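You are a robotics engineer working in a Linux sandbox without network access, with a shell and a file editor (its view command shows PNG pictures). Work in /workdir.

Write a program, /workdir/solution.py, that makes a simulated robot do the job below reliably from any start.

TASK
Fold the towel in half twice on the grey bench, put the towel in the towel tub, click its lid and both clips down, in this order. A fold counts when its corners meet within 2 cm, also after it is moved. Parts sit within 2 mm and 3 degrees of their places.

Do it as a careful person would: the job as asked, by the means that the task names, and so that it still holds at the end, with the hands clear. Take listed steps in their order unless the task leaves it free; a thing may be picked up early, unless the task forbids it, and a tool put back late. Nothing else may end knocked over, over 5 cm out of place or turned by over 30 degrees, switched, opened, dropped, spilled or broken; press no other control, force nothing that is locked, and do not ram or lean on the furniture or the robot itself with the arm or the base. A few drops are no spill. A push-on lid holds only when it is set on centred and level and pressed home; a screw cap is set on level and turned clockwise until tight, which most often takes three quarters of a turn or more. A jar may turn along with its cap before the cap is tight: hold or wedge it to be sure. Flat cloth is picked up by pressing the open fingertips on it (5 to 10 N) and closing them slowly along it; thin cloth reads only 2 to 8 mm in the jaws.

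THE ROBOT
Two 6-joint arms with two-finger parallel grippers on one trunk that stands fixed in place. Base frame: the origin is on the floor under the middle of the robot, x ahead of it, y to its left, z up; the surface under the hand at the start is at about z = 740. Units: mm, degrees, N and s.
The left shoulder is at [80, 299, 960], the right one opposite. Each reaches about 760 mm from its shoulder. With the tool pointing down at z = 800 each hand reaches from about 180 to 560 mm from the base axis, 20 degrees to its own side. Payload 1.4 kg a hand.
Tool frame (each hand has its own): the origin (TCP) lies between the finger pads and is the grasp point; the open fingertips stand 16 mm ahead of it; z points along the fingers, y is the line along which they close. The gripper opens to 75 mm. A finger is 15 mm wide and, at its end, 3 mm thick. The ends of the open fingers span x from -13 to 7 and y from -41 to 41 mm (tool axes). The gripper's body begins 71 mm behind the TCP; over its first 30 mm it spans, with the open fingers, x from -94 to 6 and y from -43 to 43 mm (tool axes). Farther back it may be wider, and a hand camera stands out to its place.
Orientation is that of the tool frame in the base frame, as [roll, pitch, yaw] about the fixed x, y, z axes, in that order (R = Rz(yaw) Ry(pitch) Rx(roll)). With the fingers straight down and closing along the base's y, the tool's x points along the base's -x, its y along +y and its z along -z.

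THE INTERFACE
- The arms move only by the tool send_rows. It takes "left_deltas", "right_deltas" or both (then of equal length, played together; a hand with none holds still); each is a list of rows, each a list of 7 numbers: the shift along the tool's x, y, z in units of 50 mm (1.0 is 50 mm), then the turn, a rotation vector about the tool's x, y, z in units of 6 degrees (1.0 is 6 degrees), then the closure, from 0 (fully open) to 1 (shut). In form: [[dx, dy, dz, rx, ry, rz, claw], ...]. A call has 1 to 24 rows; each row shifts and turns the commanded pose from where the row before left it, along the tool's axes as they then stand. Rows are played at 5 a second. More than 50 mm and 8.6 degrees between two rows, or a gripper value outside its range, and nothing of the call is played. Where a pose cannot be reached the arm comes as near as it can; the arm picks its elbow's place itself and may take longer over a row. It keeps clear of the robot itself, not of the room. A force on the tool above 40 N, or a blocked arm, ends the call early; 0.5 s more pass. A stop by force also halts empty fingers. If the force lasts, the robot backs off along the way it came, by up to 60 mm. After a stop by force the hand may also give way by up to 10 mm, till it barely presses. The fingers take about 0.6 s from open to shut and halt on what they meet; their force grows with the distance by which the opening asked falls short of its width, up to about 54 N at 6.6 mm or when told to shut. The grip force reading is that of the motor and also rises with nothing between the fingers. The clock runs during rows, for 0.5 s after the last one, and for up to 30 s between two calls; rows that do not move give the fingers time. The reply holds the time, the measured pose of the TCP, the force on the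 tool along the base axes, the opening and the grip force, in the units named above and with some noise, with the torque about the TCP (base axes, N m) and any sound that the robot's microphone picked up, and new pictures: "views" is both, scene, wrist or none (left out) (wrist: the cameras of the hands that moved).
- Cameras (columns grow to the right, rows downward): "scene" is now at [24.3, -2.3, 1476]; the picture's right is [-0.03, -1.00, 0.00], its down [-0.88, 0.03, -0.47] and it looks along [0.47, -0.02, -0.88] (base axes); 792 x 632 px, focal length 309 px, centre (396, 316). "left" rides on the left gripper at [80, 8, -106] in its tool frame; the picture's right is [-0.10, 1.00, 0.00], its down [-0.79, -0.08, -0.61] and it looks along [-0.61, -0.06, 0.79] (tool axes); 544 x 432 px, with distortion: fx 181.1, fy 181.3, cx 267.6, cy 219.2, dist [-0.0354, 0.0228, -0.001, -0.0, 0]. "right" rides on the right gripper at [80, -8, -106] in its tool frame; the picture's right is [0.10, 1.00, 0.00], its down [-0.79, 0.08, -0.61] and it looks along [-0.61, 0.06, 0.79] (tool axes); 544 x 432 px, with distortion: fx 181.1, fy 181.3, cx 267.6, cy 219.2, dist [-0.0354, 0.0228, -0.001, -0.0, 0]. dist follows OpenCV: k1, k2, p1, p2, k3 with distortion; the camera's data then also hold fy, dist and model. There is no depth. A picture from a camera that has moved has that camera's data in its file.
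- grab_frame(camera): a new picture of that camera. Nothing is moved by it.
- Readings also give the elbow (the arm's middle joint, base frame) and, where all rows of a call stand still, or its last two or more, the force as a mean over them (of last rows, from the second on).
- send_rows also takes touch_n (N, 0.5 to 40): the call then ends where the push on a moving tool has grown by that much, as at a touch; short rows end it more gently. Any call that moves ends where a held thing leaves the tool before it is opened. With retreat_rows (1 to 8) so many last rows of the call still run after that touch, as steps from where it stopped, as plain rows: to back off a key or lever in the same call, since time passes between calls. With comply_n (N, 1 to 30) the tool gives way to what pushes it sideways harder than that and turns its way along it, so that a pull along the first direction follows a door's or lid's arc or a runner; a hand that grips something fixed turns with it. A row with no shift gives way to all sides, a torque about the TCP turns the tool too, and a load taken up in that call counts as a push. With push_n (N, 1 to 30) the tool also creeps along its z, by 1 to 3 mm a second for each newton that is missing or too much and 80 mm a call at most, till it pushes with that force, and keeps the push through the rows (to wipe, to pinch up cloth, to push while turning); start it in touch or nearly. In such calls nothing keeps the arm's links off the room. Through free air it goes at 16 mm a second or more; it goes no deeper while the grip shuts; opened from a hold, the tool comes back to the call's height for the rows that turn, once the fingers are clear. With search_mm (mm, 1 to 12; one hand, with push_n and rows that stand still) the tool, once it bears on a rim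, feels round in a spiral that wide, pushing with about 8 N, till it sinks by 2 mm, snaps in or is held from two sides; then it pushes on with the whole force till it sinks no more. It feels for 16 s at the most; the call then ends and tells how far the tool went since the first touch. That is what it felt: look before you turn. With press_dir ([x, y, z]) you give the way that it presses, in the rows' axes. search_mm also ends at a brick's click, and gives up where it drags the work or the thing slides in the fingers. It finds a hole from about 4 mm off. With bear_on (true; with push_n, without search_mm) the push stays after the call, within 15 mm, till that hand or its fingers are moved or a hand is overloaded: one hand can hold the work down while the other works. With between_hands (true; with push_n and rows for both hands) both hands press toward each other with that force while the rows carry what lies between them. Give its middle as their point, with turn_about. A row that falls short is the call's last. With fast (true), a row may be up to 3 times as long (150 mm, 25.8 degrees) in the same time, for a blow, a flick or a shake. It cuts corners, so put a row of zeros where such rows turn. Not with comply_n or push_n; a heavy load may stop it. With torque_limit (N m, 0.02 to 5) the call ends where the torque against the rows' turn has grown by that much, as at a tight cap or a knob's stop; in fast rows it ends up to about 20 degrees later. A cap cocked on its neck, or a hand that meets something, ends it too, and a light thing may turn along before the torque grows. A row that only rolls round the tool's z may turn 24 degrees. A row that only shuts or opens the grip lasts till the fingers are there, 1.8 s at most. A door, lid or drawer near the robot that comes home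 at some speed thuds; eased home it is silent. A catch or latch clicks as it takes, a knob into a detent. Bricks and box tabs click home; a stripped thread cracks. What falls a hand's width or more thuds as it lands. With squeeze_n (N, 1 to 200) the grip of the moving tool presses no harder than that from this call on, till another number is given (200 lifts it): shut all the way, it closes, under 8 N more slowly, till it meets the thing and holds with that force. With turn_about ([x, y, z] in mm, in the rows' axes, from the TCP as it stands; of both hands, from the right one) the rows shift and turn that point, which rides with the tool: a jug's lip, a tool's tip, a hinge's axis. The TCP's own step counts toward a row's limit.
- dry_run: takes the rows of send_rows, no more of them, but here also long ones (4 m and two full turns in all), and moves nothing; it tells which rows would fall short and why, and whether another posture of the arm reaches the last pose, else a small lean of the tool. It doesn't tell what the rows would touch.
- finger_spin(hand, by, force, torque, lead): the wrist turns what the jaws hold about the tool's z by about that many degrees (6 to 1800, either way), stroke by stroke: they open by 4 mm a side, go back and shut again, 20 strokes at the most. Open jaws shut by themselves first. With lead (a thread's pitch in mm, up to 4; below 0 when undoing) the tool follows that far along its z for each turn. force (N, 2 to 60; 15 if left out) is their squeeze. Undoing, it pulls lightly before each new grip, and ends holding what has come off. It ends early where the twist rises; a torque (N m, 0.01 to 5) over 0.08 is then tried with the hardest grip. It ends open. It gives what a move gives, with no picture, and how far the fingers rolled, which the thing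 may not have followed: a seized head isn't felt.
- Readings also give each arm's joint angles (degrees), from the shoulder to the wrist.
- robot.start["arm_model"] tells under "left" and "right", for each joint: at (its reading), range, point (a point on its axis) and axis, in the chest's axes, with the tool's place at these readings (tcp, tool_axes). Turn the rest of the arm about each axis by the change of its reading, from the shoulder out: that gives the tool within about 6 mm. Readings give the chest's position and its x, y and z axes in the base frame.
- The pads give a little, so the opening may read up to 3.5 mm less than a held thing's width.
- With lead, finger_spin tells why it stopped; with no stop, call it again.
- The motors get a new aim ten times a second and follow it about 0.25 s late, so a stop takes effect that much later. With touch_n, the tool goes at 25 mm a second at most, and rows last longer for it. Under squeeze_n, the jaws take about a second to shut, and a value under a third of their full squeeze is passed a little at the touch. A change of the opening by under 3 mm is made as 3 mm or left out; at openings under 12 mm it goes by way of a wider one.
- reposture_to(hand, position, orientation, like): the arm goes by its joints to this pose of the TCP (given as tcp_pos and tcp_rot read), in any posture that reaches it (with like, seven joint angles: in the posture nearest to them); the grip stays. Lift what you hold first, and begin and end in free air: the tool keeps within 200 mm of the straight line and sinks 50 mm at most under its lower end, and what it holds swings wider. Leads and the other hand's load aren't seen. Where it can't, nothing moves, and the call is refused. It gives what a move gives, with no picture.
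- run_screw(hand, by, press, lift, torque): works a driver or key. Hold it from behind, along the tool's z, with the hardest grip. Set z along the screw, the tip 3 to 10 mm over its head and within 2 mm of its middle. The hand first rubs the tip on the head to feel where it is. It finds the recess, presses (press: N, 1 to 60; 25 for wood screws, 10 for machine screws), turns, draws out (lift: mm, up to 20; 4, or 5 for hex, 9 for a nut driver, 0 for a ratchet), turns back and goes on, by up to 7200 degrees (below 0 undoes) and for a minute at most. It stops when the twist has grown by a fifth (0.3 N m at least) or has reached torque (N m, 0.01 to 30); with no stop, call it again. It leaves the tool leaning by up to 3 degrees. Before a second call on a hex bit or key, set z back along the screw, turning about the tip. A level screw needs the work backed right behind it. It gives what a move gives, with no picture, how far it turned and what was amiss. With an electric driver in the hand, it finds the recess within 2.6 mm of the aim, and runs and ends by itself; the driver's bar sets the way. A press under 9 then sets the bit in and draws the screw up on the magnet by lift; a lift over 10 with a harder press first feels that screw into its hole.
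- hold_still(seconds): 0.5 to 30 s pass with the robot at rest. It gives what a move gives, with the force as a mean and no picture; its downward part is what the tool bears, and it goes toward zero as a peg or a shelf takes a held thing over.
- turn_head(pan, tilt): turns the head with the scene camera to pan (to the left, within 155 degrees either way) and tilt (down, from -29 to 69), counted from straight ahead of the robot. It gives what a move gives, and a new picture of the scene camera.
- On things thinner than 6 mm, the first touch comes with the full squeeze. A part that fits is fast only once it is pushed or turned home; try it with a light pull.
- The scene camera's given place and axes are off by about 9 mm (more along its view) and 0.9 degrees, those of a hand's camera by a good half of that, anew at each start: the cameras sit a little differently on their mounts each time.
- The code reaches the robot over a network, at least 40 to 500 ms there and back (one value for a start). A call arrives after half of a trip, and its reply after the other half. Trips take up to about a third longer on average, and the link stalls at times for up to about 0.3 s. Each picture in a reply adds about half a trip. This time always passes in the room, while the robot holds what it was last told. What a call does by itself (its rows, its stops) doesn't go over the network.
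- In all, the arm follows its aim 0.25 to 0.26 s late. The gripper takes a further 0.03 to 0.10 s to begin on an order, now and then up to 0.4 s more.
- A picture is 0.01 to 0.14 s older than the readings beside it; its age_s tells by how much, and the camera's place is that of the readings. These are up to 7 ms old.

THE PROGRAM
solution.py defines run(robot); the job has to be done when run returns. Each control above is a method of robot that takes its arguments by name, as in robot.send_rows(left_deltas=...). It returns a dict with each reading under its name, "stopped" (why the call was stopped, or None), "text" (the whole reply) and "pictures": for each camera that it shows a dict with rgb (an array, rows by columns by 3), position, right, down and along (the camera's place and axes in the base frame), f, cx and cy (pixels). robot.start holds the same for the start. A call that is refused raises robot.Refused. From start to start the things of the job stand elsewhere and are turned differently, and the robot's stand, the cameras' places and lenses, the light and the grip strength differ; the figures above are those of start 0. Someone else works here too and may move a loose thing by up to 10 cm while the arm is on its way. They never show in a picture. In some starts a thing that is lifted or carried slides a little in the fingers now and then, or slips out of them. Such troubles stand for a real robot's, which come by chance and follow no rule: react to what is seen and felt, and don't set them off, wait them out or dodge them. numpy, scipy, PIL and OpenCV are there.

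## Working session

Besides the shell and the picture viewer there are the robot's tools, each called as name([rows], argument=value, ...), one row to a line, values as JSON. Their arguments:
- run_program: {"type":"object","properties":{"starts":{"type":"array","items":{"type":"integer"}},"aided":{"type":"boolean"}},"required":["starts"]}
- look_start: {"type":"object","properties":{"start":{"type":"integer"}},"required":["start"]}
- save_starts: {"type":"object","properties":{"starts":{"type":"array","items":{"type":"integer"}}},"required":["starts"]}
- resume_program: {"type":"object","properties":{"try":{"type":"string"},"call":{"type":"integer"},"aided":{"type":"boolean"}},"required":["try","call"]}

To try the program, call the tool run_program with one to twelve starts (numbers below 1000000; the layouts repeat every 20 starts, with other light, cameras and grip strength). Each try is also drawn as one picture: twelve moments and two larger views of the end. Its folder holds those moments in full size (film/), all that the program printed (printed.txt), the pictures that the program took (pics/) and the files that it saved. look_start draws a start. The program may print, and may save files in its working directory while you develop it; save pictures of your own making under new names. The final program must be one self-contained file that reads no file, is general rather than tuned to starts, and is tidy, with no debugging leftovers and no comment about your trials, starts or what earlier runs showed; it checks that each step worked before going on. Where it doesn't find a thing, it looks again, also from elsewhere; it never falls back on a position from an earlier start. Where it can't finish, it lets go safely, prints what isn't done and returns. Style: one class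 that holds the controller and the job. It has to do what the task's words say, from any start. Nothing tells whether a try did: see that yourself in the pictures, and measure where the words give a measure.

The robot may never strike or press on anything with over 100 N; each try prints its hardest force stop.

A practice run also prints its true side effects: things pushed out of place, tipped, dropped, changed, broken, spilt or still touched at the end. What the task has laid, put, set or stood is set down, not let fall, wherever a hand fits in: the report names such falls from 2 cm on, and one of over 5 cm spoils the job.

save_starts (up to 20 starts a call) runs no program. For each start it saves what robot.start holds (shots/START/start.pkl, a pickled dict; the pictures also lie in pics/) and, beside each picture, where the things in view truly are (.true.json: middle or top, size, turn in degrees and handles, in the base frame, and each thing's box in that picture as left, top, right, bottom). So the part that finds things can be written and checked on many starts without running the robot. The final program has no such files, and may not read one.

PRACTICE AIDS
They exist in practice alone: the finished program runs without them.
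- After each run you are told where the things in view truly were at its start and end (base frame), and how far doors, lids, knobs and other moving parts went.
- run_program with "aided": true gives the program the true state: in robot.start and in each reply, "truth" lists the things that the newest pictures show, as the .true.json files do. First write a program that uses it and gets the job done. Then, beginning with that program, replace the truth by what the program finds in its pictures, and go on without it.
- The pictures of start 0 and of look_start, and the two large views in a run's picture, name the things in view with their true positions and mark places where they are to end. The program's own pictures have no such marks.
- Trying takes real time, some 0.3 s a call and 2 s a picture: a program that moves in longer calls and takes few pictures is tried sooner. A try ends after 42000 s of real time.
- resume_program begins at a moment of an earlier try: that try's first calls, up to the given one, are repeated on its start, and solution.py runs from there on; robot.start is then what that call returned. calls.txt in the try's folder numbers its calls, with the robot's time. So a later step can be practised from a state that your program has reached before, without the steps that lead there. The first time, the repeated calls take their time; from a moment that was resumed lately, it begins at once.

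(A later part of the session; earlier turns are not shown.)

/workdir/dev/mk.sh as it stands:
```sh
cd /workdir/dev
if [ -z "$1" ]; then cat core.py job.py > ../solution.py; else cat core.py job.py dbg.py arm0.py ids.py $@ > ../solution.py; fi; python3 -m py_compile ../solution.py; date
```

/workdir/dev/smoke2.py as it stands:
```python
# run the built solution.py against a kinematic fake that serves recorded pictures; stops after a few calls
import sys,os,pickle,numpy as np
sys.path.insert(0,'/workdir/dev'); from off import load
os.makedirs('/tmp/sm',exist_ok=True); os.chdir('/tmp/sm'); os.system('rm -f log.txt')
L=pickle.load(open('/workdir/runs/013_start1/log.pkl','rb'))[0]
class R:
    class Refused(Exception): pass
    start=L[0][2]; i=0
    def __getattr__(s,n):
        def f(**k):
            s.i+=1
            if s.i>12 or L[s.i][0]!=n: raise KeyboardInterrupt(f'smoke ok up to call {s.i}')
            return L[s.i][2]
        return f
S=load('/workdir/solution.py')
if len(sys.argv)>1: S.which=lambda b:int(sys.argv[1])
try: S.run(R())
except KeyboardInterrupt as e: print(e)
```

```bash
cd /workdir/dev; sed -n 300,590p core.py; cat v1.py; cat n2.py
```

```text
        for point, axis, angle in zip(arm["points"], arm["axes"], q - arm["at"]):
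            points.append(R @ point + shift)
            axes.append(R @ axis)
            R = R @ turned(axis * angle)
            shift = points[-1] - R @ point
        return R @ arm["tip"] + shift, R @ arm["R"], np.array(points), np.array(axes)

    def inverse(self, hand, p, R, q):
        """The joint angles near q that give this pose, and by how much they miss it; the hand's lean gives way first."""
        low, high = np.maximum(self.arms[hand]["range"][:, 0] + 3, LEAST_BEND), self.arms[hand]["range"][:, 1] - 3
        for _ in range(40):
            now, axes_now, points, axes = self.forward(hand, q)
            miss = np.r_[p - now, 70 * np.radians(turn_of(R @ axes_now.T))]
            slopes = np.vstack([np.cross(axes, now - points).T, 70 * axes.T])
            for _ in range(2):
                step = np.degrees(np.linalg.solve(slopes.T @ slopes + 9 * np.eye(6), slopes.T @ miss))
                slopes[:, ((q <= low) & (step < 0)) | ((q >= high) & (step > 0))] = 0
            if np.abs(step).max() < 0.005:
                break
            q = np.clip(q + step * min(1, 20 / np.abs(step).max()), low, high)
        return q, np.linalg.norm(miss)

    def read_pose(self, hand):
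        R = Rotation.from_euler("xyz", self.reply[hand + "_tcp_rot"], degrees=True).as_matrix()
        return self.reply[hand + "_tcp_pos"] + TIP * R[:, 2], R

    def joints(self, hand):
        return self.inverse(hand, *self.read_pose(hand), np.array(self.reply[hand + "_joint angles"])[JOINTS])[0]

    def joint_errors(self, hand, q, state):
        """True joint angles less the read ones: an offset each, and a sag under the arm's weight."""
        tip, R, points, axes = self.forward(hand, q)
        levers = -np.cross(axes, tip - R @ [40, 0, 120] - points)[1:5, 2] / [300, 300, 100, 100]
        figures = state[self.slots[hand]]
        return figures[:6] + np.r_[0, figures[6:] * levers, 0]

    def pose(self, hand):
        q = self.joints(hand)
        return self.forward(hand, q + self.joint_errors(hand, q, self.state))[:2]

    # ---- Motion ----

    def take_over(self, hand, opening):
        """Go on from where the hand is, as the robot does at the start and after a stop."""
        self.sent[hand] = self.read_pose(hand)
        p, R = self.pose(hand)
        self.aim[hand] = dict(p=p, R=R, opening=opening, force=NO_FORCE)

    def order(self, hand, aim, q):
        """The pose to ask for so that the soft arm stands at the aim and pushes with the aim's force."""
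        q, _ = self.inverse(hand, aim["p"], aim["R"], q)
        tip, _, points, axes = self.forward(hand, q)
        wound = np.cross(axes, tip - points) @ aim["force"] / STIFFNESS
        return self.forward(hand, q - self.joint_errors(hand, q, self.state) + wound)[:2], q

    def move(self, step=30.0, turn=7.0, hold=0, squeeze=None, **paths):
        """Lead the named hands through their waypoints; what a waypoint leaves out stays.

        Gives False where a hand loses what it holds on the way, or presses too hard."""
        paths = {hand: path if isinstance(path, list) else [path] for hand, path in paths.items()}
        aims = [{hand: self.aim[hand] for hand in paths}]
        for k in range(max(map(len, paths.values()))):
            old = aims[-1]
            new = {hand: {**old[hand], **path[min(k, len(path) - 1)]} for hand, path in paths.items()}
            turns = {hand: turn_of(new[hand]["R"] @ old[hand]["R"].T) for hand in paths}
            count = int(np.ceil(max(max(np.linalg.norm(new[h]["p"] - old[h]["p"]) / step,
                                        np.linalg.norm(new[h]["force"] - old[h]["force"]) / 2.0,
                                        np.linalg.norm(turns[h]) / turn, 1) for h in paths) - 1e-6))
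            for t in np.arange(1, count + 1) / count:
                aims.append({h: {key: turned(turns[h] * t) @ value if key == "R" else value + (new[h][key] - value) * t
                                 for key, value in old[h].items()} for h in paths})
        aims = aims[1:] + aims[-1:] * hold
        while aims:
            played = self.play(aims[:24], dict(squeeze_n=squeeze) if squeeze else {})
            if "left the tool" in self.reply["text"]:
                if min(map(self.opening, paths)) < EMPTY:
                    return False
            elif self.reply["stopped"]:
                if any(aim["force"].any() for aim in aims[played - 1].values()):
                    return False
                raise RuntimeError(f"the arm was stopped: {self.reply['stopped']}")
            aims = aims[played:] or aims[-1:] * bool(self.reply["stopped"])
        return True

    def play(self, aims, options):
        """Send one call's worth of aims. Gives how many of them were played."""
        rows = {}
        for hand in aims[0]:
            q, rows[hand + "_deltas"] = self.joints(hand), []
            p, R = self.sent[hand]
            for aim in aims:
                (to_p, to_R), q = self.order(hand, aim[hand], q)
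                shift, turn = R.T @ (to_p - TIP * to_R[:, 2] - p) + TIP * Z, turn_of(R.T @ to_R)
                part = 1 / max(1, np.linalg.norm(shift) / 49.5, np.linalg.norm(turn) / 8.5)
                claw = np.clip(1 - aim[hand]["opening"] / FULL_OPENING, 0, 1)
                rows[hand + "_deltas"].append(np.r_[shift * part / 50, turn * part / 6, claw].tolist())
                tcp, R = p + R @ (shift * part - TIP * Z), R @ turned(turn * part)
                p = tcp + TIP * R[:, 2]
            self.sent[hand], self.aim[hand] = (p, R), aims[-1][hand]
        self.reply = self.robot.send_rows(**rows, **options)
        self.heard += " ".join(re.findall(r"heard.*", self.reply["text"]))
        cut = re.search(r"(?:stopped in|out of reach.*?) row (\d+)", self.reply["text"])
        if self.reply["stopped"]:
            self.sent = {hand: self.read_pose(hand) for hand in HANDS}
        if cut or self.reply["stopped"]:
            for hand in aims[0]:
                self.take_over(hand, self.aim[hand]["opening"])
        return max(1, int(cut[1])) if cut else len(aims)

    def opening(self, hand):
        return self.reply[hand + "_opening"]

    def reaches(self, hand, p, R):
        q, miss = self.inverse(hand, p, R, np.array([0, 30, 80, 60, 90, 0.0]))
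        return miss < 0.5 and q[2] > 46 and abs(q[3]) < 78 and 15 < q[4] < 165 and abs(q[5]) < 110

    def attitude(self, hand, points, yaw, tilt=0, roll=0):
        """The hand's axes, tilted as little more than asked as it takes to reach all these points."""
        for more in range(0, 60, 3):
            R = facing(yaw, tilt + more, roll)
            if all(self.reaches(hand, p, R) for p in points):
                return R
        raise RuntimeError(f"the {hand} hand cannot reach {np.round(points[0])}")

    def waypoint(self, hand, p, yaw, tilt=0, roll=0):
        return dict(p=p, R=self.attitude(hand, [p], yaw, tilt, roll), force=NO_FORCE)

    def travel(self, **goals):
        """Go to these waypoints over everything that stands on the bench, and come to rest."""
        paths = {}
        for hand, goal in goals.items():
            start = self.aim[hand]["p"]
            level = max(start[2], goal["p"][2], BENCH + min(130, np.linalg.norm(goal["p"] - start)))
            paths[hand] = [dict(p=np.r_[start[:2], min(level, BENCH + 130)] if start[2] < BENCH + 130 else start),
                           {**goal, "p": np.r_[goal["p"][:2], min(level, goal["p"][2] + 70)]}, goal]
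        self.move(45, 8, hold=2, **paths)

    def park(self, *hands):
        self.travel(**{hand: dict(p=np.array([260, 560 * SIDE[hand], 980.0]), R=facing(50 * SIDE[hand])) for hand in hands})

    def release(self, *hands, opening=FULL_OPENING, lift=80):
        """Stop pressing, open the jaws, and rise."""
        self.move(25, hold=1, **{hand: [dict(force=NO_FORCE), dict(opening=opening), {}, dict(p=self.aim[hand]["p"] + Z * lift)]
                                 for hand in hands})

    # ---- Cameras ----

    def view(self, name, picture=None):
        """A picture of the named camera, a new one unless it is given, with what is needed to place it."""
        picture = picture or self.robot.grab_frame(camera=name)["pictures"][name]
        K = np.array([[picture["f"], 0, picture["cx"]], [0, picture.get("fy", picture["f"]), picture["cy"]], [0, 0, 1]])
        R = turned(turn_of(np.array([picture["right"], picture["down"], picture["along"]]).T))
        view = dict(name=name, K=K, D=np.array(picture.get("dist", [0] * 5), float), R=R,
                    p=np.array(picture["position"], float), image=white_balanced(picture["rgb"]))
        if name in HANDS:
            view.update(q=self.joints(name), play=np.zeros(6))
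            if name not in self.mounts:
                self.find_mount(view)
        return view

    def camera(self, view, state=None):
        """The view, placed where its camera truly was."""
        state = np.r_[self.state, view.get("play", np.zeros(6))] if state is None else state
        name = view["name"]
        if name == "scene":
            error = state[self.slots[name]]
            return {**view, "p": view["p"] + view["R"] @ error[:3], "R": view["R"] @ turned(error[3:])}
        p, R = self.forward(name, view["q"] + self.joint_errors(name, view["q"], state) + state[-6:])[:2]
        return {**view, "p": p + R @ self.mounts[name][0], "R": R @ self.mounts[name][1]}

    def find_mount(self, view):
        """Find how a hand's camera sits on it from the edges of the gripper in its picture."""
        hand = view["name"]
        R, p = self.read_pose(hand)[1].T @ view["R"], np.array(CAMERA_MOUNT[hand])
        jaws = GRIPPER_EDGES[:, :1] * Y * (self.reply[hand + "_opening"] - FULL_OPENING) / 2
        mirror = (1, 1, 1) if hand == "left" else (1, -1, 1)
        first, last = (GRIPPER_EDGES[:, 1:4] + jaws) * mirror, (GRIPPER_EDGES[:, 4:] + jaws) * mirror
        points, tangents = np.linspace(first, last, 7).reshape(-1, 3), np.tile(unit(last - first), (7, 1))
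        image = np.sqrt(view["image"] * 255)

        def placed(x):
            return {**view, "p": p + x[:3], "R": turned(x[3:]) @ R}

        normals = across(placed(np.zeros(6)), points, tangents)[1]
        down, right = np.gradient(cv2.GaussianBlur(image, (0, 0), 1.5), axis=(0, 1))
        shifts = np.stack(np.meshgrid(*[np.arange(-14.4, 14.5, 1.2)] * 3), -1).reshape(-1, 3)
        pixels = np.rint(project(placed(np.zeros(6)), points - shifts[:, None])).astype(int)
        u, v = np.moveaxis(np.clip(pixels, 0, np.array(image.shape[1::-1]) - 1), -1, 0)
        contrast = np.linalg.norm(right[v, u] * normals[:, :1] + down[v, u] * normals[:, 1:], axis=-1)
        x = np.r_[shifts[np.minimum(contrast, 15).sum(1).argmax()], 0, 0, 0]
        for reach in (4, 3, 2, 1.5):
            pixels, normals = across(placed(x), points, tangents)
            offsets = np.arange(-reach - 2, reach + 2.1, 0.5)
            strips = sample(image, pixels[:, None] + normals[:, None] * offsets[:, None])
            slope = np.linalg.norm(ndimage.gaussian_filter1d(strips, 1.6, axis=1, order=1), axis=-1)
            offset, strength = peak(slope, offsets, 4)
            x = robust_step(lambda x: (((project(placed(x), points) - pixels) * normals).sum(1) - offset)[strength > 3] * 2,
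                            x, range(6), 0, np.diag(np.array([4, 4, 4, 0.35, 0.35, 0.35]) ** -2.0), reach)[0]
        self.mounts[hand] = (placed(x)["p"] - TIP * Z, placed(x)["R"])

    def outlines(self, view, colour, height):
        """The outlines of the patches of this colour, laid on the plane so high over the bench."""
        return [on_plane(self.camera(view), patch, BENCH + height) for patch in patches(view, colour)]

    # ---- The estimate of cameras, arms and things ----

    def suppose(self, name, value, doubt=None):
        """Forget what was known of a thing, and start again from a rough place."""
        slot = self.slots[name]
        self.state[slot] = value
        self.covariance[slot, :] = self.covariance[:, slot] = 0
        self.covariance[slot, slot] = np.square(doubt or DOUBTS[name])

    def lid_pose(self, state=None):
        """The middle of the lid's underside, and its axes, of which x runs from clip to clip."""
        x, y, height, roll, pitch, yaw = (self.state if state is None else state)[self.slots["lid"]]
        return over((x, y), height), turned((roll, pitch, 0)) @ turned(Z * yaw)

    def lid_edges(self, cam, state, reach):
        ring, outward = rounded_rectangle(*LID_SIZE)
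        rings = np.array([ring - outward * inset + Z * height for inset, height in LID_PROFILE])
        p, R = self.lid_pose(state)
        normals = across(cam, rings[0] @ R.T + p, np.cross(Z, outward) @ R.T)[1]
        outermost = (project(cam, rings @ R.T + p) * normals).sum(2).argmax(0)
        local = rings[outermost, np.arange(len(ring))]

        def model(state):
            p, R = self.lid_pose(state)
            return local @ R.T + p

        return model, normals, *colour_edges(cam, project(cam, model(state)), normals, reach, "blue"), 1.0

    def tub_pose(self, state=None):
        """The middle of the tub's rim, and its axes, of which x runs from catch to catch."""
        x, y, yaw = (self.state if state is None else state)[self.slots["tub"]]
        return over((x, y), TUB_HEIGHT), turned(Z * yaw)

    def tub_edges(self, cam, state, reach):
        ring, outward = rounded_rectangle(*TUB_RIM)

        def model(state, local=ring):
            p, R = self.tub_pose(state)
            return local @ R.T + p

        pixels, normals = across(cam, model(state), np.cross(Z, outward) @ self.tub_pose(state)[1].T)
        widths = np.abs(((project(cam, model(state, ring + TUB_WALL * outward)) - pixels) * normals).sum(1))
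        return model, normals, *pale_rims(cam, pixels, normals, reach, widths), 1.0

    def towel_edges(self, cam, state, reach):
        view, traced, normals = self.tracing

        def model(state, pixels=traced):
            return on_plane(self.camera(view, state), pixels, BENCH + 1.5)

        pixels, normals = across(cam, model(state), model(state, traced + normals[:, ::-1] * [1, -1]) - model(state))
        return model, normals, *colour_edges(cam, pixels, normals, reach, "green"), 3.0

    def refine(self, view, things, reaches, enough=0.2):
        """Fit the things' outlines to a picture. Where enough of one fits, learn from it and give that share, else 0."""
        prior = np.r_[self.state, np.zeros(6)]
        information = block_diag(np.linalg.inv(self.covariance), np.eye(6) / JOINT_PLAY ** 2)
        active = np.concatenate([slot for name, slot in self.slots.items() if name in ("scene", view["name"], *things)]
                                + [len(self.state) + np.arange(6)])
        state = prior
        for reach in reaches:
            cam, parts = self.camera(view, state), []
            for name in things:
                model, normals, found, good, roughness = getattr(self, name + "_edges")(cam, state, reach)
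                points = model(state)
                per_mm = np.linalg.norm([((project(cam, points + axis) - project(cam, points)) * normals).sum(1)
                                         for axis in (X, Y, Z)], axis=0)
                parts.append((model, good, found[good], (normals / np.hypot(1.0, roughness * per_mm)[:, None])[good]))

            def misses(state):
                cam = self.camera(view, state)
                return np.concatenate([((project(cam, model(state)[good]) - found) * scaled).sum(1)
                                       for model, good, found, scaled in parts])

            state, total, rest = robust_step(misses, state, active, prior, information, max(reach / 4, 0.8))
        rests = np.split(rest, np.cumsum([part[1].sum() for part in parts]))
        share = max((np.abs(r) < 0.7).sum() / len(part[1]) for r, part in zip(rests, parts))
        if share < enough:
            return 0
        self.state, view["play"] = state[:-6], state[-6:]
        self.covariance = np.linalg.inv(total)[:-6, :-6]
        return share
def variant(b):
    Exp.EXTRA={'lay_packet':['right']}
# new second fold: spreads and offsets of the upper half (ahead = toward the corners, out = toward the hems)
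import sys,re,glob,pickle,numpy as np
from scipy.spatial.distance import pdist
print('start lie | F1 | folded spread (side out) | turned | in tub | end | grips z/opening | slides')
for b in sys.argv[1:]:
  for d in sorted(glob.glob(f'/workdir/runs/{b}_start*'),key=lambda d:int(d.split('start')[1])):
    s=int(d.split('start')[1]); L=pickle.load(open(d+'/log.pkl','rb'))[0]; txt=open(d+'/log.txt').read()
    def T(i,n='towel'): return next(x for _,_,r in L[i::-1] for x in r.get('truth') or [] if x['name']==n)
    def I(n): return [int(m) for m in re.findall(r'#(\d+) t\d+ r\d+ %s '%n,txt)]
    if not I('second_fold'): print(s,'-'); continue
    along=s%20 in(5,6,7,8,11,13,14,15); c=np.array(T(I('first_fold')[-1])['own_corners']); k=I('second_fold')[-1]
    o='%4d %s | %2d %2d'%(s,'xa'[along],np.linalg.norm(c[0]-c[1]),np.linalg.norm(c[2]-c[3]))
    for i,M in zip([k,*[i for i in I('slide_folded') if i>k][-1:],*I('lay_packet')[-1:]],(((-1,0),(0,1)),((1,0),(0,-1)),((0,1),(-1,0)) if along else ((1,0),(0,-1)))):
        c=np.array(T(i)['own_corners']); h=np.array(M)@(c[0]+c[1]-c[2]-c[3])[:2]/2; o+=' | %2d (%3.0f %3.0f)'%(pdist(c).max(),*h)
    t=T(len(L)-1); o+=' | %2d top %d'%(pdist(np.array(t['own_corners'])).max(),t['top_z']-740)
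    o+=' | '+' '.join('%.0f/%s'%(float(z),w) for z,w in re.findall(r'take_hems +r\(\S+ \S+ (\S+)\) e\d+ o(\S+)',txt) if float(w)<20 and float(z)<17)
    print(o,'|',sum(i<k for i in I('slide_folded'))//2,sum(i>k for i in I('slide_folded'))//2,'pinches',len(re.findall(r'see_pinch \(left \(.*\) \d\.\d',txt)))
```

```bash
cd /workdir/dev; sed -i 's/((0,1),(-1,0)) if along else ((1,0),(0,-1)))):/((0,1),(-1,0)) if along else ((1,0),(0,1)))):/' n2.py; grep -n "if along" n2.py; cp core.py core_042.py; cp job.py job_042.py; sh mk.sh v1.py; python3 smoke2.py | tail -3; ls ../runs | tail -3
```

```text
13:    for i,M in zip([k,*[i for i in I('slide_folded') if i>k][-1:],*I('lay_packet')[-1:]],(((-1,0),(0,1)),((1,0),(0,-1)),((0,1),(-1,0)) if along else ((1,0),(0,1)))):
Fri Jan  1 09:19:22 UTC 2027
smoke ok up to call 9
039_start151
040_start151
041_start135
```

run_program(starts=[160,161,163,165,166,168,169,171,172,175,177,178], aided=true)

```text
start 160: the program ran to its end; ended at 268 s after 115 calls; force stops 0; side effects: none; picture: runs/042_start160/film.png
truly, at the start (base frame, mm): towel middle [389.0, -105.0, 742.0], its own corners [[247.0, -282.0, 743.0], [527.0, -281.0, 741.0], [538.0, 70.0, 741.0], [243.0, 71.0, 741.0]], 95% lying open; grey bench top [469.0, 350.0, 740.0], turned -90.0 degrees; towel tub top [608.0, 284.0, 744.0], turned -103.0 degrees; towel tub middle [608.0, 284.0, 769.0], turned -103.0 degrees; blue tub lid middle [340.0, 230.0, 758.0], turned 95.0 degrees; left tub clip middle [352.0, 98.0, 754.0], turned to 99.8 degrees (shut 0.0, open 100.0); right tub clip middle [328.0, 362.0, 754.0], turned to 99.8 degrees (shut 0.0, open 100.0); crumpled t-shirt middle [372.0, 545.0, 770.0], its own corners (two of the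 hem, then the upper outer ends) [[295.0, 565.0, 742.0], [361.0, 516.0, 744.0], [360.0, 459.0, 741.0], [317.0, 634.0, 741.0]], the middle of its top edge [471.0, 520.0, 749.0], 18% lying open
truly, at the end (base frame, mm): grey bench top [469.0, 350.0, 740.0], turned -90.0 degrees; towel tub middle [603.0, 275.0, 769.0], turned -103.0 degrees; blue tub lid middle [603.0, 275.0, 808.0], turned 77.0 degrees; crumpled t-shirt middle [372.0, 545.0, 770.0], its own corners (two of the hem, then the upper outer ends) [[295.0, 565.0, 742.0], [361.0, 516.0, 744.0], [360.0, 459.0, 741.0], [317.0, 634.0, 741.0]], the middle of its top edge [471.0, 520.0, 749.0], 18% lying open; folded orange t-shirt middle [372.0, 835.0, 771.0], turned -89.0 degrees; folded orange t-shirt middle [381.0, 828.0, 750.0], turned -91.0 degrees; right tub clip middle [630.0, 392.0, 785.0], turned to -0.0 degrees (shut 0.0, open 100.0)
truly, parts that move: left tub clip turns from 0 (shut) to 100 (open) degrees: 99.8 at the start, -0 to 99.8 on the way, -0 at the end; right tub clip turns from 0 (shut) to 100 (open) degrees: 99.8 at the start, -0 to 99.8 on the way, -0 at the end
The towel lies folded in the tub, and the lid and both clips are down.

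start 161: the program ran to its end; ended at 295 s after 115 calls; force stops 0; side effects: none; picture: runs/042_start161/film.png
truly, at the start (base frame, mm): towel middle [389.0, -105.0, 742.0], its own corners [[247.0, -282.0, 743.0], [527.0, -281.0, 741.0], [538.0, 70.0, 741.0], [243.0, 71.0, 741.0]], 95% lying open; grey bench top [469.0, 350.0, 740.0], turned -90.0 degrees; towel tub top [600.0, 241.0, 744.0], turned -95.0 degrees; towel tub middle [600.0, 241.0, 769.0], turned -95.0 degrees; blue tub lid middle [337.0, 254.0, 758.0], turned -92.0 degrees; crumpled t-shirt middle [372.0, 545.0, 770.0], its own corners (two of the hem, then the upper outer ends) [[295.0, 565.0, 742.0], [361.0, 516.0, 744.0], [360.0, 459.0, 741.0], [317.0, 634.0, 741.0]], the middle of its top edge [471.0, 520.0, 749.0], 18% lying open; left tub clip middle [340.0, 386.0, 754.0], turned to 99.9 degrees (shut 0.0, open 100.0); right tub clip middle [333.0, 121.0, 754.0], turned to 99.9 degrees (shut 0.0, open 100.0); folded orange t-shirt middle [372.0, 835.0, 771.0], turned -89.0 degrees; folded orange t-shirt middle [381.0, 828.0, 750.0], turned -91.0 degrees
truly, at the end (base frame, mm): grey bench top [469.0, 350.0, 740.0], turned -90.0 degrees; towel tub middle [594.0, 229.0, 769.0], turned -95.0 degrees; blue tub lid middle [594.0, 229.0, 808.0], turned -94.0 degrees; crumpled t-shirt middle [372.0, 545.0, 770.0], its own corners (two of the hem, then the upper outer ends) [[295.0, 565.0, 742.0], [361.0, 516.0, 744.0], [360.0, 459.0, 741.0], [317.0, 634.0, 741.0]], the middle of its top edge [471.0, 520.0, 749.0], 18% lying open; folded orange t-shirt middle [372.0, 835.0, 771.0], turned -89.0 degrees; folded orange t-shirt middle [381.0, 828.0, 750.0],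 turned -91.0 degrees; left tub clip middle [603.0, 350.0, 785.0], turned to -0.0 degrees (shut 0.0, open 100.0)
truly, parts that move: left tub clip turns from 0 (shut) to 100 (open) degrees: 99.9 at the start, -0 to 99.9 on the way, -0 at the end; right tub clip turns from 0 (shut) to 100 (open) degrees: 99.9 at the start, -0 to 99.9 on the way, -0 at the end
The towel lies folded in the tub, and the lid and both clips are down.

start 163: the program ran to its end; ended at 348 s after 146 calls; force stops 0; side effects: none; picture: runs/042_start163/film.png
truly, at the start (base frame, mm): towel middle [463.0, -212.0, 742.0], its own corners [[319.0, -388.0, 743.0], [600.0, -389.0, 741.0], [613.0, -38.0, 741.0], [318.0, -35.0, 741.0]], 95% lying open; grey bench top [519.0, 250.0, 740.0], turned -90.0 degrees; towel tub top [652.0, 154.0, 744.0], turned 69.0 degrees; towel tub middle [652.0, 154.0, 769.0], turned 69.0 degrees; blue tub lid middle [389.0, 155.0, 758.0], turned -90.0 degrees; right tub clip middle [389.0, 22.0, 754.0], turned to 99.9 degrees (shut 0.0, open 100.0); crumpled t-shirt middle [422.0, 445.0, 770.0], its own corners (two of the hem, then the upper outer ends) [[345.0, 465.0, 742.0], [411.0, 416.0, 744.0], [410.0, 359.0, 741.0], [367.0, 534.0, 741.0]], the middle of its top edge [521.0, 420.0, 749.0], 18% lying open; left tub clip middle [389.0, 288.0, 754.0], turned to 99.9 degrees (shut 0.0, open 100.0); folded orange t-shirt middle [422.0, 735.0, 771.0], turned -89.0 degrees; folded orange t-shirt middle [431.0, 728.0, 750.0], turned -91.0 degrees
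truly, at the end (base frame, mm): grey bench top [519.0, 250.0, 740.0], turned -90.0 degrees; towel tub middle [652.0, 135.0, 769.0], turned 68.0 degrees; blue tub lid middle [652.0, 135.0, 808.0], turned -111.0 degrees; crumpled t-shirt middle [422.0, 445.0, 770.0], its own corners (two of the hem, then the upper outer ends) [[345.0, 465.0, 742.0], [411.0, 416.0, 744.0], [410.0, 359.0, 741.0], [367.0, 534.0, 741.0]], the middle of its top edge [521.0, 420.0, 749.0], 18% lying open; folded orange t-shirt middle [422.0, 735.0, 771.0], turned -89.0 degrees; folded orange t-shirt middle [431.0, 728.0, 750.0], turned -91.0 degrees
truly, parts that move: right tub clip turns from 0 (shut) to 100 (open) degrees: 99.9 at the start, -0 to 99.9 on the way, -0 at the end; left tub clip turns from 0 (shut) to 100 (open) degrees: 99.9 at the start, -0 to 99.9 on the way, -0 at the end; mailer front wall turns from 90 (shut) to 0 (open) degrees: 0 at the start, 0 to 0 on the way, 0 at the end
The towel lies folded in the tub, and the lid and both clips are down.

start 165: the program ran to its end; ended at 298 s after 113 calls; force stops 0; side effects: none; picture: runs/042_start165/film.png
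truly, at the start (base frame, mm): towel middle [407.0, -41.0, 742.0], its own corners [[253.0, -208.0, 743.0], [532.0, -227.0, 741.0], [568.0, 123.0, 741.0], [273.0, 145.0, 741.0]], 94% lying open; grey bench top [519.0, 400.0, 740.0], turned -90.0 degrees; towel tub top [672.0, 378.0, 744.0], turned -8.0 degrees; towel tub middle [672.0, 378.0, 769.0], turned -8.0 degrees; blue tub lid middle [380.0, 329.0, 758.0], turned -95.0 degrees; right tub clip middle [369.0, 197.0, 754.0], turned to 99.9 degrees (shut 0.0, open 100.0); left tub clip middle [391.0, 461.0, 754.0], turned to 99.9 degrees (shut 0.0, open 100.0); crumpled t-shirt middle [422.0, 595.0, 770.0], its own corners (two of the hem, then the upper outer ends) [[345.0, 615.0, 742.0], [411.0, 566.0, 744.0], [410.0, 509.0, 741.0], [367.0, 684.0, 741.0]], the middle of its top edge [521.0, 570.0, 749.0], 18% lying open
truly, at the end (base frame, mm): grey bench top [519.0, 400.0, 740.0], turned -90.0 degrees; towel tub middle [662.0, 375.0, 769.0], turned -9.0 degrees; blue tub lid middle [662.0, 375.0, 808.0], turned -9.0 degrees; crumpled t-shirt middle [422.0, 595.0, 770.0], its own corners (two of the hem, then the upper outer ends) [[345.0, 615.0, 742.0], [411.0, 566.0, 744.0], [410.0, 509.0, 741.0], [367.0, 684.0, 741.0]], the middle of its top edge [521.0, 570.0, 749.0], 18% lying open; left tub clip middle [542.0, 393.0, 785.0], turned to -0.0 degrees (shut 0.0, open 100.0); folded orange t-shirt middle [422.0, 885.0, 771.0], turned -89.0 degrees; folded orange t-shirt middle [431.0, 878.0, 750.0], turned -91.0 degrees
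truly, parts that move: right tub clip turns from 0 (shut) to 100 (open) degrees: 99.9 at the start, -0 to 99.9 on the way, -0 at the end; left tub clip turns from 0 (shut) to 100 (open) degrees: 99.9 at the start, -0 to 99.9 on the way, -0 at the end; mailer front wall turns from 90 (shut) to 0 (open) degrees: 0 at the start, 0 to 0 on the way, 0 at the end
The towel lies folded in the tub, and the lid and both clips are down.

start 166: the program ran to its end; ended at 714 s after 322 calls; force stops 0; side effects: none; picture: runs/042_start166/film.png
truly, at the start (base frame, mm): towel middle [389.0, -155.0, 742.0], its own corners [[247.0, -332.0, 743.0], [527.0, -331.0, 741.0], [538.0, 20.0, 741.0], [243.0, 21.0, 741.0]], 95% lying open; grey bench top [469.0, 300.0, 740.0], turned -90.0 degrees; towel tub top [614.0, 160.0, 744.0], turned 168.0 degrees; towel tub middle [614.0, 160.0, 769.0], turned 168.0 degrees; blue tub lid middle [332.0, 173.0, 758.0], turned -92.0 degrees; right tub clip middle [327.0, 40.0, 754.0], turned to 99.9 degrees (shut 0.0, open 100.0); left tub clip middle [337.0, 305.0, 754.0], turned to 99.9 degrees (shut 0.0, open 100.0); crumpled t-shirt middle [372.0, 495.0, 770.0], its own corners (two of the hem, then the upper outer ends) [[295.0, 515.0, 742.0], [361.0, 466.0, 744.0], [360.0, 409.0, 741.0], [317.0, 584.0, 741.0]], the middle of its top edge [471.0, 470.0, 749.0], 18% lying open
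truly, at the end (base frame, mm): grey bench top [469.0, 300.0, 740.0], turned -90.0 degrees; towel tub middle [605.0, 153.0, 769.0], turned 167.0 degrees; blue tub lid middle [605.0, 153.0, 808.0], turned -13.0 degrees; crumpled t-shirt middle [372.0, 495.0, 770.0], its own corners (two of the hem, then the upper outer ends) [[295.0, 515.0, 742.0], [361.0, 466.0, 744.0], [360.0, 409.0, 741.0], [317.0, 584.0, 741.0]], the middle of its top edge [471.0, 470.0, 749.0], 18% lying open; folded orange t-shirt middle [372.0, 785.0, 771.0], turned -89.0 degrees; folded orange t-shirt middle [381.0, 778.0, 750.0], turned -91.0 degrees
truly, parts that move: right tub clip turns from 0 (shut) to 100 (open) degrees: 99.9 at the start, -0 to 99.9 on the way, -0 at the end; left tub clip turns from 0 (shut) to 100 (open) degrees: 99.9 at the start, -0 to 99.9 on the way, -0 at the end
The towel lies folded in the tub, and the lid and both clips are down.

start 168: the program ran to its end; ended at 353 s after 157 calls; force stops 0; side effects: none; picture: runs/042_start168/film.png
truly, at the start (base frame, mm): towel middle [413.0, -111.0, 742.0], its own corners [[268.0, -286.0, 743.0], [549.0, -289.0, 741.0], [564.0, 62.0, 741.0], [269.0, 67.0, 741.0]], 94% lying open; grey bench top [469.0, 300.0, 740.0], turned -90.0 degrees; towel tub top [602.0, 266.0, 744.0], turned -3.0 degrees; towel tub middle [602.0, 266.0, 769.0], turned -3.0 degrees; blue tub lid middle [335.0, 210.0, 758.0], turned -97.0 degrees; right tub clip middle [319.0, 79.0, 754.0], turned to 99.9 degrees (shut 0.0, open 100.0); crumpled t-shirt middle [372.0, 495.0, 770.0], its own corners (two of the hem, then the upper outer ends) [[295.0, 515.0, 742.0], [361.0, 466.0, 744.0], [360.0,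 409.0, 741.0], [317.0, 584.0, 741.0]], the middle of its top edge [471.0, 470.0, 749.0], 18% lying open; left tub clip middle [351.0, 342.0, 754.0], turned to 99.9 degrees (shut 0.0, open 100.0); folded orange t-shirt middle [372.0, 785.0, 771.0], turned -89.0 degrees; folded orange t-shirt middle [381.0, 778.0, 750.0], turned -91.0 degrees
truly, at the end (base frame, mm): grey bench top [469.0, 300.0, 740.0], turned -90.0 degrees; towel tub middle [594.0, 260.0, 769.0], turned -3.0 degrees; blue tub lid middle [594.0, 260.0, 808.0], turned -3.0 degrees; crumpled t-shirt middle [372.0, 495.0, 770.0], its own corners (two of the hem, then the upper outer ends) [[295.0, 515.0, 742.0], [361.0, 466.0, 744.0], [360.0, 409.0, 741.0], [317.0, 584.0, 741.0]], the middle of its top edge [471.0, 470.0, 749.0], 18% lying open; folded orange t-shirt middle [372.0, 785.0, 771.0], turned -89.0 degrees; folded orange t-shirt middle [381.0, 778.0, 750.0], turned -91.0 degrees; left tub clip middle [473.0, 265.0, 785.0], turned to -0.0 degrees (shut 0.0, open 100.0)
truly, parts that move: right tub clip turns from 0 (shut) to 100 (open) degrees: 99.9 at the start, -0 to 99.9 on the way, -0 at the end; left tub clip turns from 0 (shut) to 100 (open) degrees: 99.9 at the start, -0 to 99.9 on the way, -0 at the end
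The towel lies folded in the tub, and the lid and both clips are down.

start 169: the program ran to its end; ended at 279 s after 120 calls; force stops 0; side effects: none; picture: runs/042_start169/film.png
truly, at the start (base frame, mm): towel middle [477.0, -39.0, 742.0], its own corners [[327.0, -210.0, 743.0], [607.0, -221.0, 741.0], [634.0, 129.0, 741.0], [339.0, 143.0, 741.0]], 94% lying open; grey bench top [519.0, 400.0, 740.0], turned -90.0 degrees; towel tub top [657.0, 331.0, 744.0], turned -100.0 degrees; towel tub middle [657.0, 331.0, 769.0], turned -100.0 degrees; blue tub lid middle [384.0, 353.0, 758.0], turned -88.0 degrees; right tub clip middle [388.0, 221.0, 754.0], turned to 99.9 degrees (shut 0.0, open 100.0); left tub clip middle [380.0, 486.0, 754.0], turned to 99.9 degrees (shut 0.0, open 100.0); crumpled t-shirt middle [422.0, 595.0, 770.0], its own corners (two of the hem, then the upper outer ends) [[345.0, 615.0, 742.0], [411.0, 566.0, 744.0], [410.0, 509.0, 741.0], [367.0, 684.0, 741.0]], the middle of its top edge [521.0, 570.0, 749.0], 18% lying open
truly, at the end (base frame, mm): grey bench top [519.0, 400.0, 740.0], turned -90.0 degrees; towel tub middle [660.0, 312.0, 769.0], turned -102.0 degrees; blue tub lid middle [660.0, 312.0, 808.0], turned -102.0 degrees; crumpled t-shirt middle [422.0, 595.0, 770.0], its own corners (two of the hem, then the upper outer ends) [[345.0, 615.0, 742.0], [411.0, 566.0, 744.0], [410.0, 509.0, 741.0], [367.0, 684.0, 741.0]], the middle of its top edge [521.0, 570.0, 749.0], 18% lying open; folded orange t-shirt middle [422.0, 885.0, 771.0], turned -89.0 degrees; folded orange t-shirt middle [431.0, 878.0, 750.0], turned -91.0 degrees
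truly, parts that move: right tub clip turns from 0 (shut) to 100 (open) degrees: 99.9 at the start, -0 to 99.9 on the way, -0 at the end; left tub clip turns from 0 (shut) to 100 (open) degrees: 99.9 at the start, -0 to 99.9 on the way, -0 at the end; mailer front wall turns from 90 (shut) to 0 (open) degrees: 0 at the start, 0 to 0 on the way, 0 at the end
The towel lies folded in the tub, and the lid and both clips are down.

start 171: the program ran to its end; ended at 404 s after 174 calls; force stops 0; side effects: none; picture: runs/042_start171/film.png
truly, at the start (base frame, mm): towel middle [461.0, -158.0, 742.0], its own corners [[324.0, -340.0, 743.0], [605.0, -330.0, 741.0], [604.0, 22.0, 741.0], [309.0, 13.0, 741.0]], 94% lying open; grey bench top [519.0, 300.0, 740.0], turned -90.0 degrees; towel tub top [653.0, 190.0, 744.0], turned -9.0 degrees; towel tub middle [653.0, 190.0, 769.0], turned -9.0 degrees; blue tub lid middle [387.0, 178.0, 758.0], turned -91.0 degrees; crumpled t-shirt middle [422.0, 495.0, 770.0], its own corners (two of the hem, then the upper outer ends) [[345.0, 515.0, 742.0], [411.0, 466.0, 744.0], [410.0, 409.0, 741.0], [367.0, 584.0, 741.0]], the middle of its top edge [521.0, 470.0, 749.0], 18% lying open; left tub clip middle [389.0, 311.0, 754.0], turned to 99.9 degrees (shut 0.0, open 100.0); right tub clip middle [384.0, 46.0, 754.0], turned to 99.9 degrees (shut 0.0, open 100.0); folded orange t-shirt middle [422.0, 785.0, 771.0], turned -89.0 degrees; folded orange t-shirt middle [431.0, 778.0, 750.0], turned -91.0 degrees
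truly, at the end (base frame, mm): grey bench top [519.0, 300.0, 740.0], turned -90.0 degrees; towel tub middle [644.0, 176.0, 769.0], turned -10.0 degrees; blue tub lid middle [644.0, 176.0, 808.0], turned -10.0 degrees; crumpled t-shirt middle [422.0, 495.0, 770.0], its own corners (two of the hem, then the upper outer ends) [[345.0, 515.0, 742.0], [411.0, 466.0, 744.0], [410.0, 409.0, 741.0], [367.0, 584.0, 741.0]], the middle of its top edge [521.0, 470.0, 749.0], 18% lying open; folded orange t-shirt middle [422.0, 785.0, 771.0], turned -89.0 degrees; folded orange t-shirt middle [431.0, 778.0, 750.0], turned -91.0 degrees
truly, parts that move: left tub clip turns from 0 (shut) to 100 (open) degrees: 99.9 at the start, -0 to 99.9 on the way, -0 at the end; right tub clip turns from 0 (shut) to 100 (open) degrees: 99.9 at the start, -0 to 99.9 on the way, -0 at the end; mailer front wall turns from 90 (shut) to 0 (open) degrees: 0 at the start, 0 to 0 on the way, 0 at the end
The towel lies folded in the tub, and the lid and both clips are down.

start 172: the program ran to its end; ended at 345 s after 151 calls; force stops 0; side effects: none; picture: runs/042_start172/film.png
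truly, at the start (base frame, mm): towel middle [360.0, -105.0, 742.0], its own corners [[204.0, -270.0, 743.0], [483.0, -292.0, 741.0], [522.0, 57.0, 741.0], [228.0, 82.0, 741.0]], 94% lying open; grey bench top [469.0, 350.0, 740.0], turned -90.0 degrees; towel tub top [602.0, 313.0, 744.0], turned -81.0 degrees; towel tub middle [602.0, 313.0, 769.0], turned -81.0 degrees; blue tub lid middle [350.0, 229.0, 758.0], turned -92.0 degrees; crumpled t-shirt middle [372.0, 545.0, 770.0], its own corners (two of the hem, then the upper outer ends) [[295.0, 565.0, 742.0], [361.0, 516.0, 744.0], [360.0, 459.0, 741.0], [317.0, 634.0, 741.0]], the middle of its top edge [471.0, 520.0, 749.0], 18% lying open; right tub clip middle [345.0, 97.0, 754.0], turned to 99.9 degrees (shut 0.0, open 100.0); left tub clip middle [355.0, 362.0, 754.0], turned to 99.9 degrees (shut 0.0, open 100.0); folded orange t-shirt middle [372.0, 835.0, 771.0], turned -89.0 degrees; folded orange t-shirt middle [381.0, 828.0, 750.0], turned -91.0 degrees
truly, at the end (base frame, mm): grey bench top [469.0, 350.0, 740.0], turned -90.0 degrees; towel tub middle [585.0, 312.0, 769.0], turned -81.0 degrees; blue tub lid middle [585.0, 312.0, 808.0], turned -81.0 degrees; crumpled t-shirt middle [372.0, 545.0, 770.0], its own corners (two of the hem, then the upper outer ends) [[295.0, 565.0, 742.0], [361.0, 516.0, 744.0], [360.0, 459.0, 741.0], [317.0, 634.0, 741.0]], the middle of its top edge [471.0, 520.0, 749.0], 18% lying open; folded orange t-shirt middle [372.0, 835.0, 771.0], turned -89.0 degrees; folded orange t-shirt middle [381.0, 828.0, 750.0], turned -91.0 degrees; left tub clip middle [566.0, 431.0, 785.0], turned to -0.0 degrees (shut 0.0, open 100.0)
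truly, parts that move: right tub clip turns from 0 (shut) to 100 (open) degrees: 99.9 at the start, -0 to 99.9 on the way, -0 at the end; left tub clip turns from 0 (shut) to 100 (open) degrees: 99.9 at the start, -0 to 99.9 on the way, -0 at the end
The towel lies folded in the tub, and the lid and both clips are down.

start 175: the program ran to its end; ended at 278 s after 120 calls; force stops 0; side effects: none; picture: runs/042_start175/film.png
truly, at the start (base frame, mm): towel middle [518.0, -155.0, 742.0], its own corners [[375.0, -332.0, 743.0], [656.0, -332.0, 741.0], [667.0, 20.0, 741.0], [372.0, 21.0, 741.0]], 94% lying open; grey bench top [569.0, 300.0, 740.0], turned -90.0 degrees; towel tub top [696.0, 251.0, 744.0], turned 6.0 degrees; towel tub middle [696.0, 251.0, 769.0], turned 6.0 degrees; blue tub lid middle [429.0, 185.0, 758.0], turned -84.0 degrees; left tub clip middle [416.0, 316.0, 754.0], turned to 99.9 degrees (shut 0.0, open 100.0); right tub clip middle [442.0, 53.0, 754.0], turned to 99.9 degrees (shut 0.0, open 100.0); crumpled t-shirt middle [472.0, 495.0, 770.0], its own corners (two of the hem, then the upper outer ends) [[395.0, 515.0, 742.0], [461.0, 466.0, 744.0], [460.0, 409.0, 741.0], [417.0, 584.0, 741.0]], the middle of its top edge [571.0, 470.0, 749.0], 18% lying open
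truly, at the end (base frame, mm): grey bench top [569.0, 300.0, 740.0], turned -90.0 degrees; towel tub middle [685.0, 247.0, 769.0], turned 5.0 degrees; blue tub lid middle [685.0, 247.0, 808.0], turned 5.0 degrees; crumpled t-shirt middle [472.0, 495.0, 770.0], its own corners (two of the hem, then the upper outer ends) [[395.0, 515.0, 742.0], [461.0, 466.0, 744.0], [460.0, 409.0, 741.0], [417.0, 584.0, 741.0]], the middle of its top edge [571.0, 470.0, 749.0], 18% lying open; folded orange t-shirt middle [472.0, 785.0, 771.0], turned -89.0 degrees; folded orange t-shirt middle [481.0, 778.0, 750.0], turned -91.0 degrees
truly, parts that move: left tub clip turns from 0 (shut) to 100 (open) degrees: 99.9 at the start, -0 to 99.9 on the way, -0 at the end; right tub clip turns from 0 (shut) to 100 (open) degrees: 99.9 at the start, -0 to 99.9 on the way, -0 at the end; mailer right front ear turns from 90 (shut) to 0 (open) degrees: -0 at the start, -0 to -0 on the way, -0 at the end; mailer front wall turns from 90 (shut) to 0 (open) degrees: 0 at the start, 0 to 0 on the way, 0 at the end
The towel lies folded in the tub, and the lid and both clips are down.

start 177: the program ran to its end; ended at 486 s after 217 calls; force stops 0; side effects: none; picture: runs/042_start177/film.png
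truly, at the start (base frame, mm): towel middle [428.0, -167.0, 742.0], its own corners [[268.0, -328.0, 743.0], [547.0, -357.0, 741.0], [594.0, -9.0, 741.0], [301.0, 23.0, 741.0]], 94% lying open; grey bench top [469.0, 250.0, 740.0], turned -90.0 degrees; towel tub top [607.0, 186.0, 744.0], turned -84.0 degrees; towel tub middle [607.0, 186.0, 769.0], turned -84.0 degrees; blue tub lid middle [346.0, 156.0, 758.0], turned -89.0 degrees; crumpled t-shirt middle [372.0, 445.0, 770.0], its own corners (two of the hem, then the upper outer ends) [[295.0, 465.0, 742.0], [361.0, 416.0, 744.0], [360.0, 359.0, 741.0], [317.0, 534.0, 741.0]], the middle of its top edge [471.0, 420.0, 749.0], 18% lying open; right tub clip middle [349.0, 23.0, 754.0], turned to 99.9 degrees (shut 0.0, open 100.0); left tub clip middle [343.0, 288.0, 754.0], turned to 99.9 degrees (shut 0.0, open 100.0); folded orange t-shirt middle [372.0, 735.0, 771.0], turned -89.0 degrees; folded orange t-shirt middle [381.0, 728.0, 750.0], turned -91.0 degrees
truly, at the end (base frame, mm): towel middle [485.0, -131.0, 741.0], its own corners [[413.0, -345.0, 743.0], [683.0, -249.0, 741.0], [564.0, 67.0, 741.0], [287.0, -13.0, 741.0]], 98% lying open; grey bench top [469.0, 250.0, 740.0], turned -90.0 degrees; towel tub top [607.0, 186.0, 744.0], turned -84.0 degrees; towel tub middle [607.0, 186.0, 769.0], turned -84.0 degrees; blue tub lid middle [346.0, 156.0, 758.0], turned -89.0 degrees; crumpled t-shirt middle [372.0, 445.0, 770.0], its own corners (two of the hem, then the upper outer ends) [[295.0, 465.0, 742.0], [361.0, 416.0, 744.0], [360.0, 359.0, 741.0], [317.0, 534.0, 741.0]], the middle of its top edge [471.0, 420.0, 749.0], 18% lying open; folded orange t-shirt middle [372.0, 735.0, 771.0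], turned -89.0 degrees; folded orange t-shirt middle [381.0, 728.0, 750.0], turned -91.0 degrees; left tub clip middle [343.0, 288.0, 754.0], turned to 99.9 degrees (shut 0.0, open 100.0)
truly, parts that move: right tub clip turns from 0 (shut) to 100 (open) degrees: 99.9 at the start, 99.9 to 99.9 on the way, 99.9 at the end; left tub clip turns from 0 (shut) to 100 (open) degrees: 99.9 at the start, 99.9 to 99.9 on the way, 99.9 at the end
Stopped: cannot pinch up the middle of the towel. Not done: fold the towel once, fold it again, put it in the tub, click the lid on, click both clips down, slide the tub back.

start 178: the program ran to its end; ended at 287 s after 123 calls; force stops 0; side effects: none; picture: runs/042_start178/film.png
truly, at the start (base frame, mm): towel middle [460.0, -4.0, 742.0], its own corners [[305.0, -170.0, 743.0], [585.0, -190.0, 741.0], [621.0, 160.0, 741.0], [327.0, 182.0, 741.0]], 94% lying open; grey bench top [519.0, 450.0, 740.0], turned -90.0 degrees; towel tub top [646.0, 409.0, 744.0], turned -101.0 degrees; towel tub middle [646.0, 409.0, 769.0], turned -101.0 degrees; blue tub lid middle [390.0, 349.0, 758.0], turned -89.0 degrees; right tub clip middle [392.0, 216.0, 754.0], turned to 99.9 degrees (shut 0.0, open 100.0); left tub clip middle [388.0, 482.0, 754.0], turned to 99.9 degrees (shut 0.0, open 100.0); crumpled t-shirt middle [422.0, 645.0, 770.0], its own corners (two of the hem, then the upper outer ends) [[345.0, 665.0, 742.0], [411.0, 616.0, 744.0], [410.0, 559.0, 741.0], [367.0, 734.0, 741.0]], the middle of its top edge [521.0, 620.0, 749.0], 18% lying open
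truly, at the end (base frame, mm): grey bench top [519.0, 450.0, 740.0], turned -90.0 degrees; towel tub middle [646.0, 405.0, 769.0], turned -101.0 degrees; blue tub lid middle [646.0, 405.0, 808.0], turned -101.0 degrees; crumpled t-shirt middle [422.0, 645.0, 770.0], its own corners (two of the hem, then the upper outer ends) [[345.0, 665.0, 742.0], [411.0, 616.0, 744.0], [410.0, 559.0, 741.0], [367.0, 734.0, 741.0]], the middle of its top edge [521.0, 620.0, 749.0], 18% lying open
truly, parts that move: right tub clip turns from 0 (shut) to 100 (open) degrees: 99.9 at the start, -0 to 99.9 on the way, -0 at the end; left tub clip turns from 0 (shut) to 100 (open) degrees: 99.9 at the start, -0 to 99.9 on the way, -0 at the end; mailer front wall turns from 90 (shut) to 0 (open) degrees: 0 at the start, 0 to 0 on the way, 0 at the end
The towel lies folded in the tub, and the lid and both clips are down.
```

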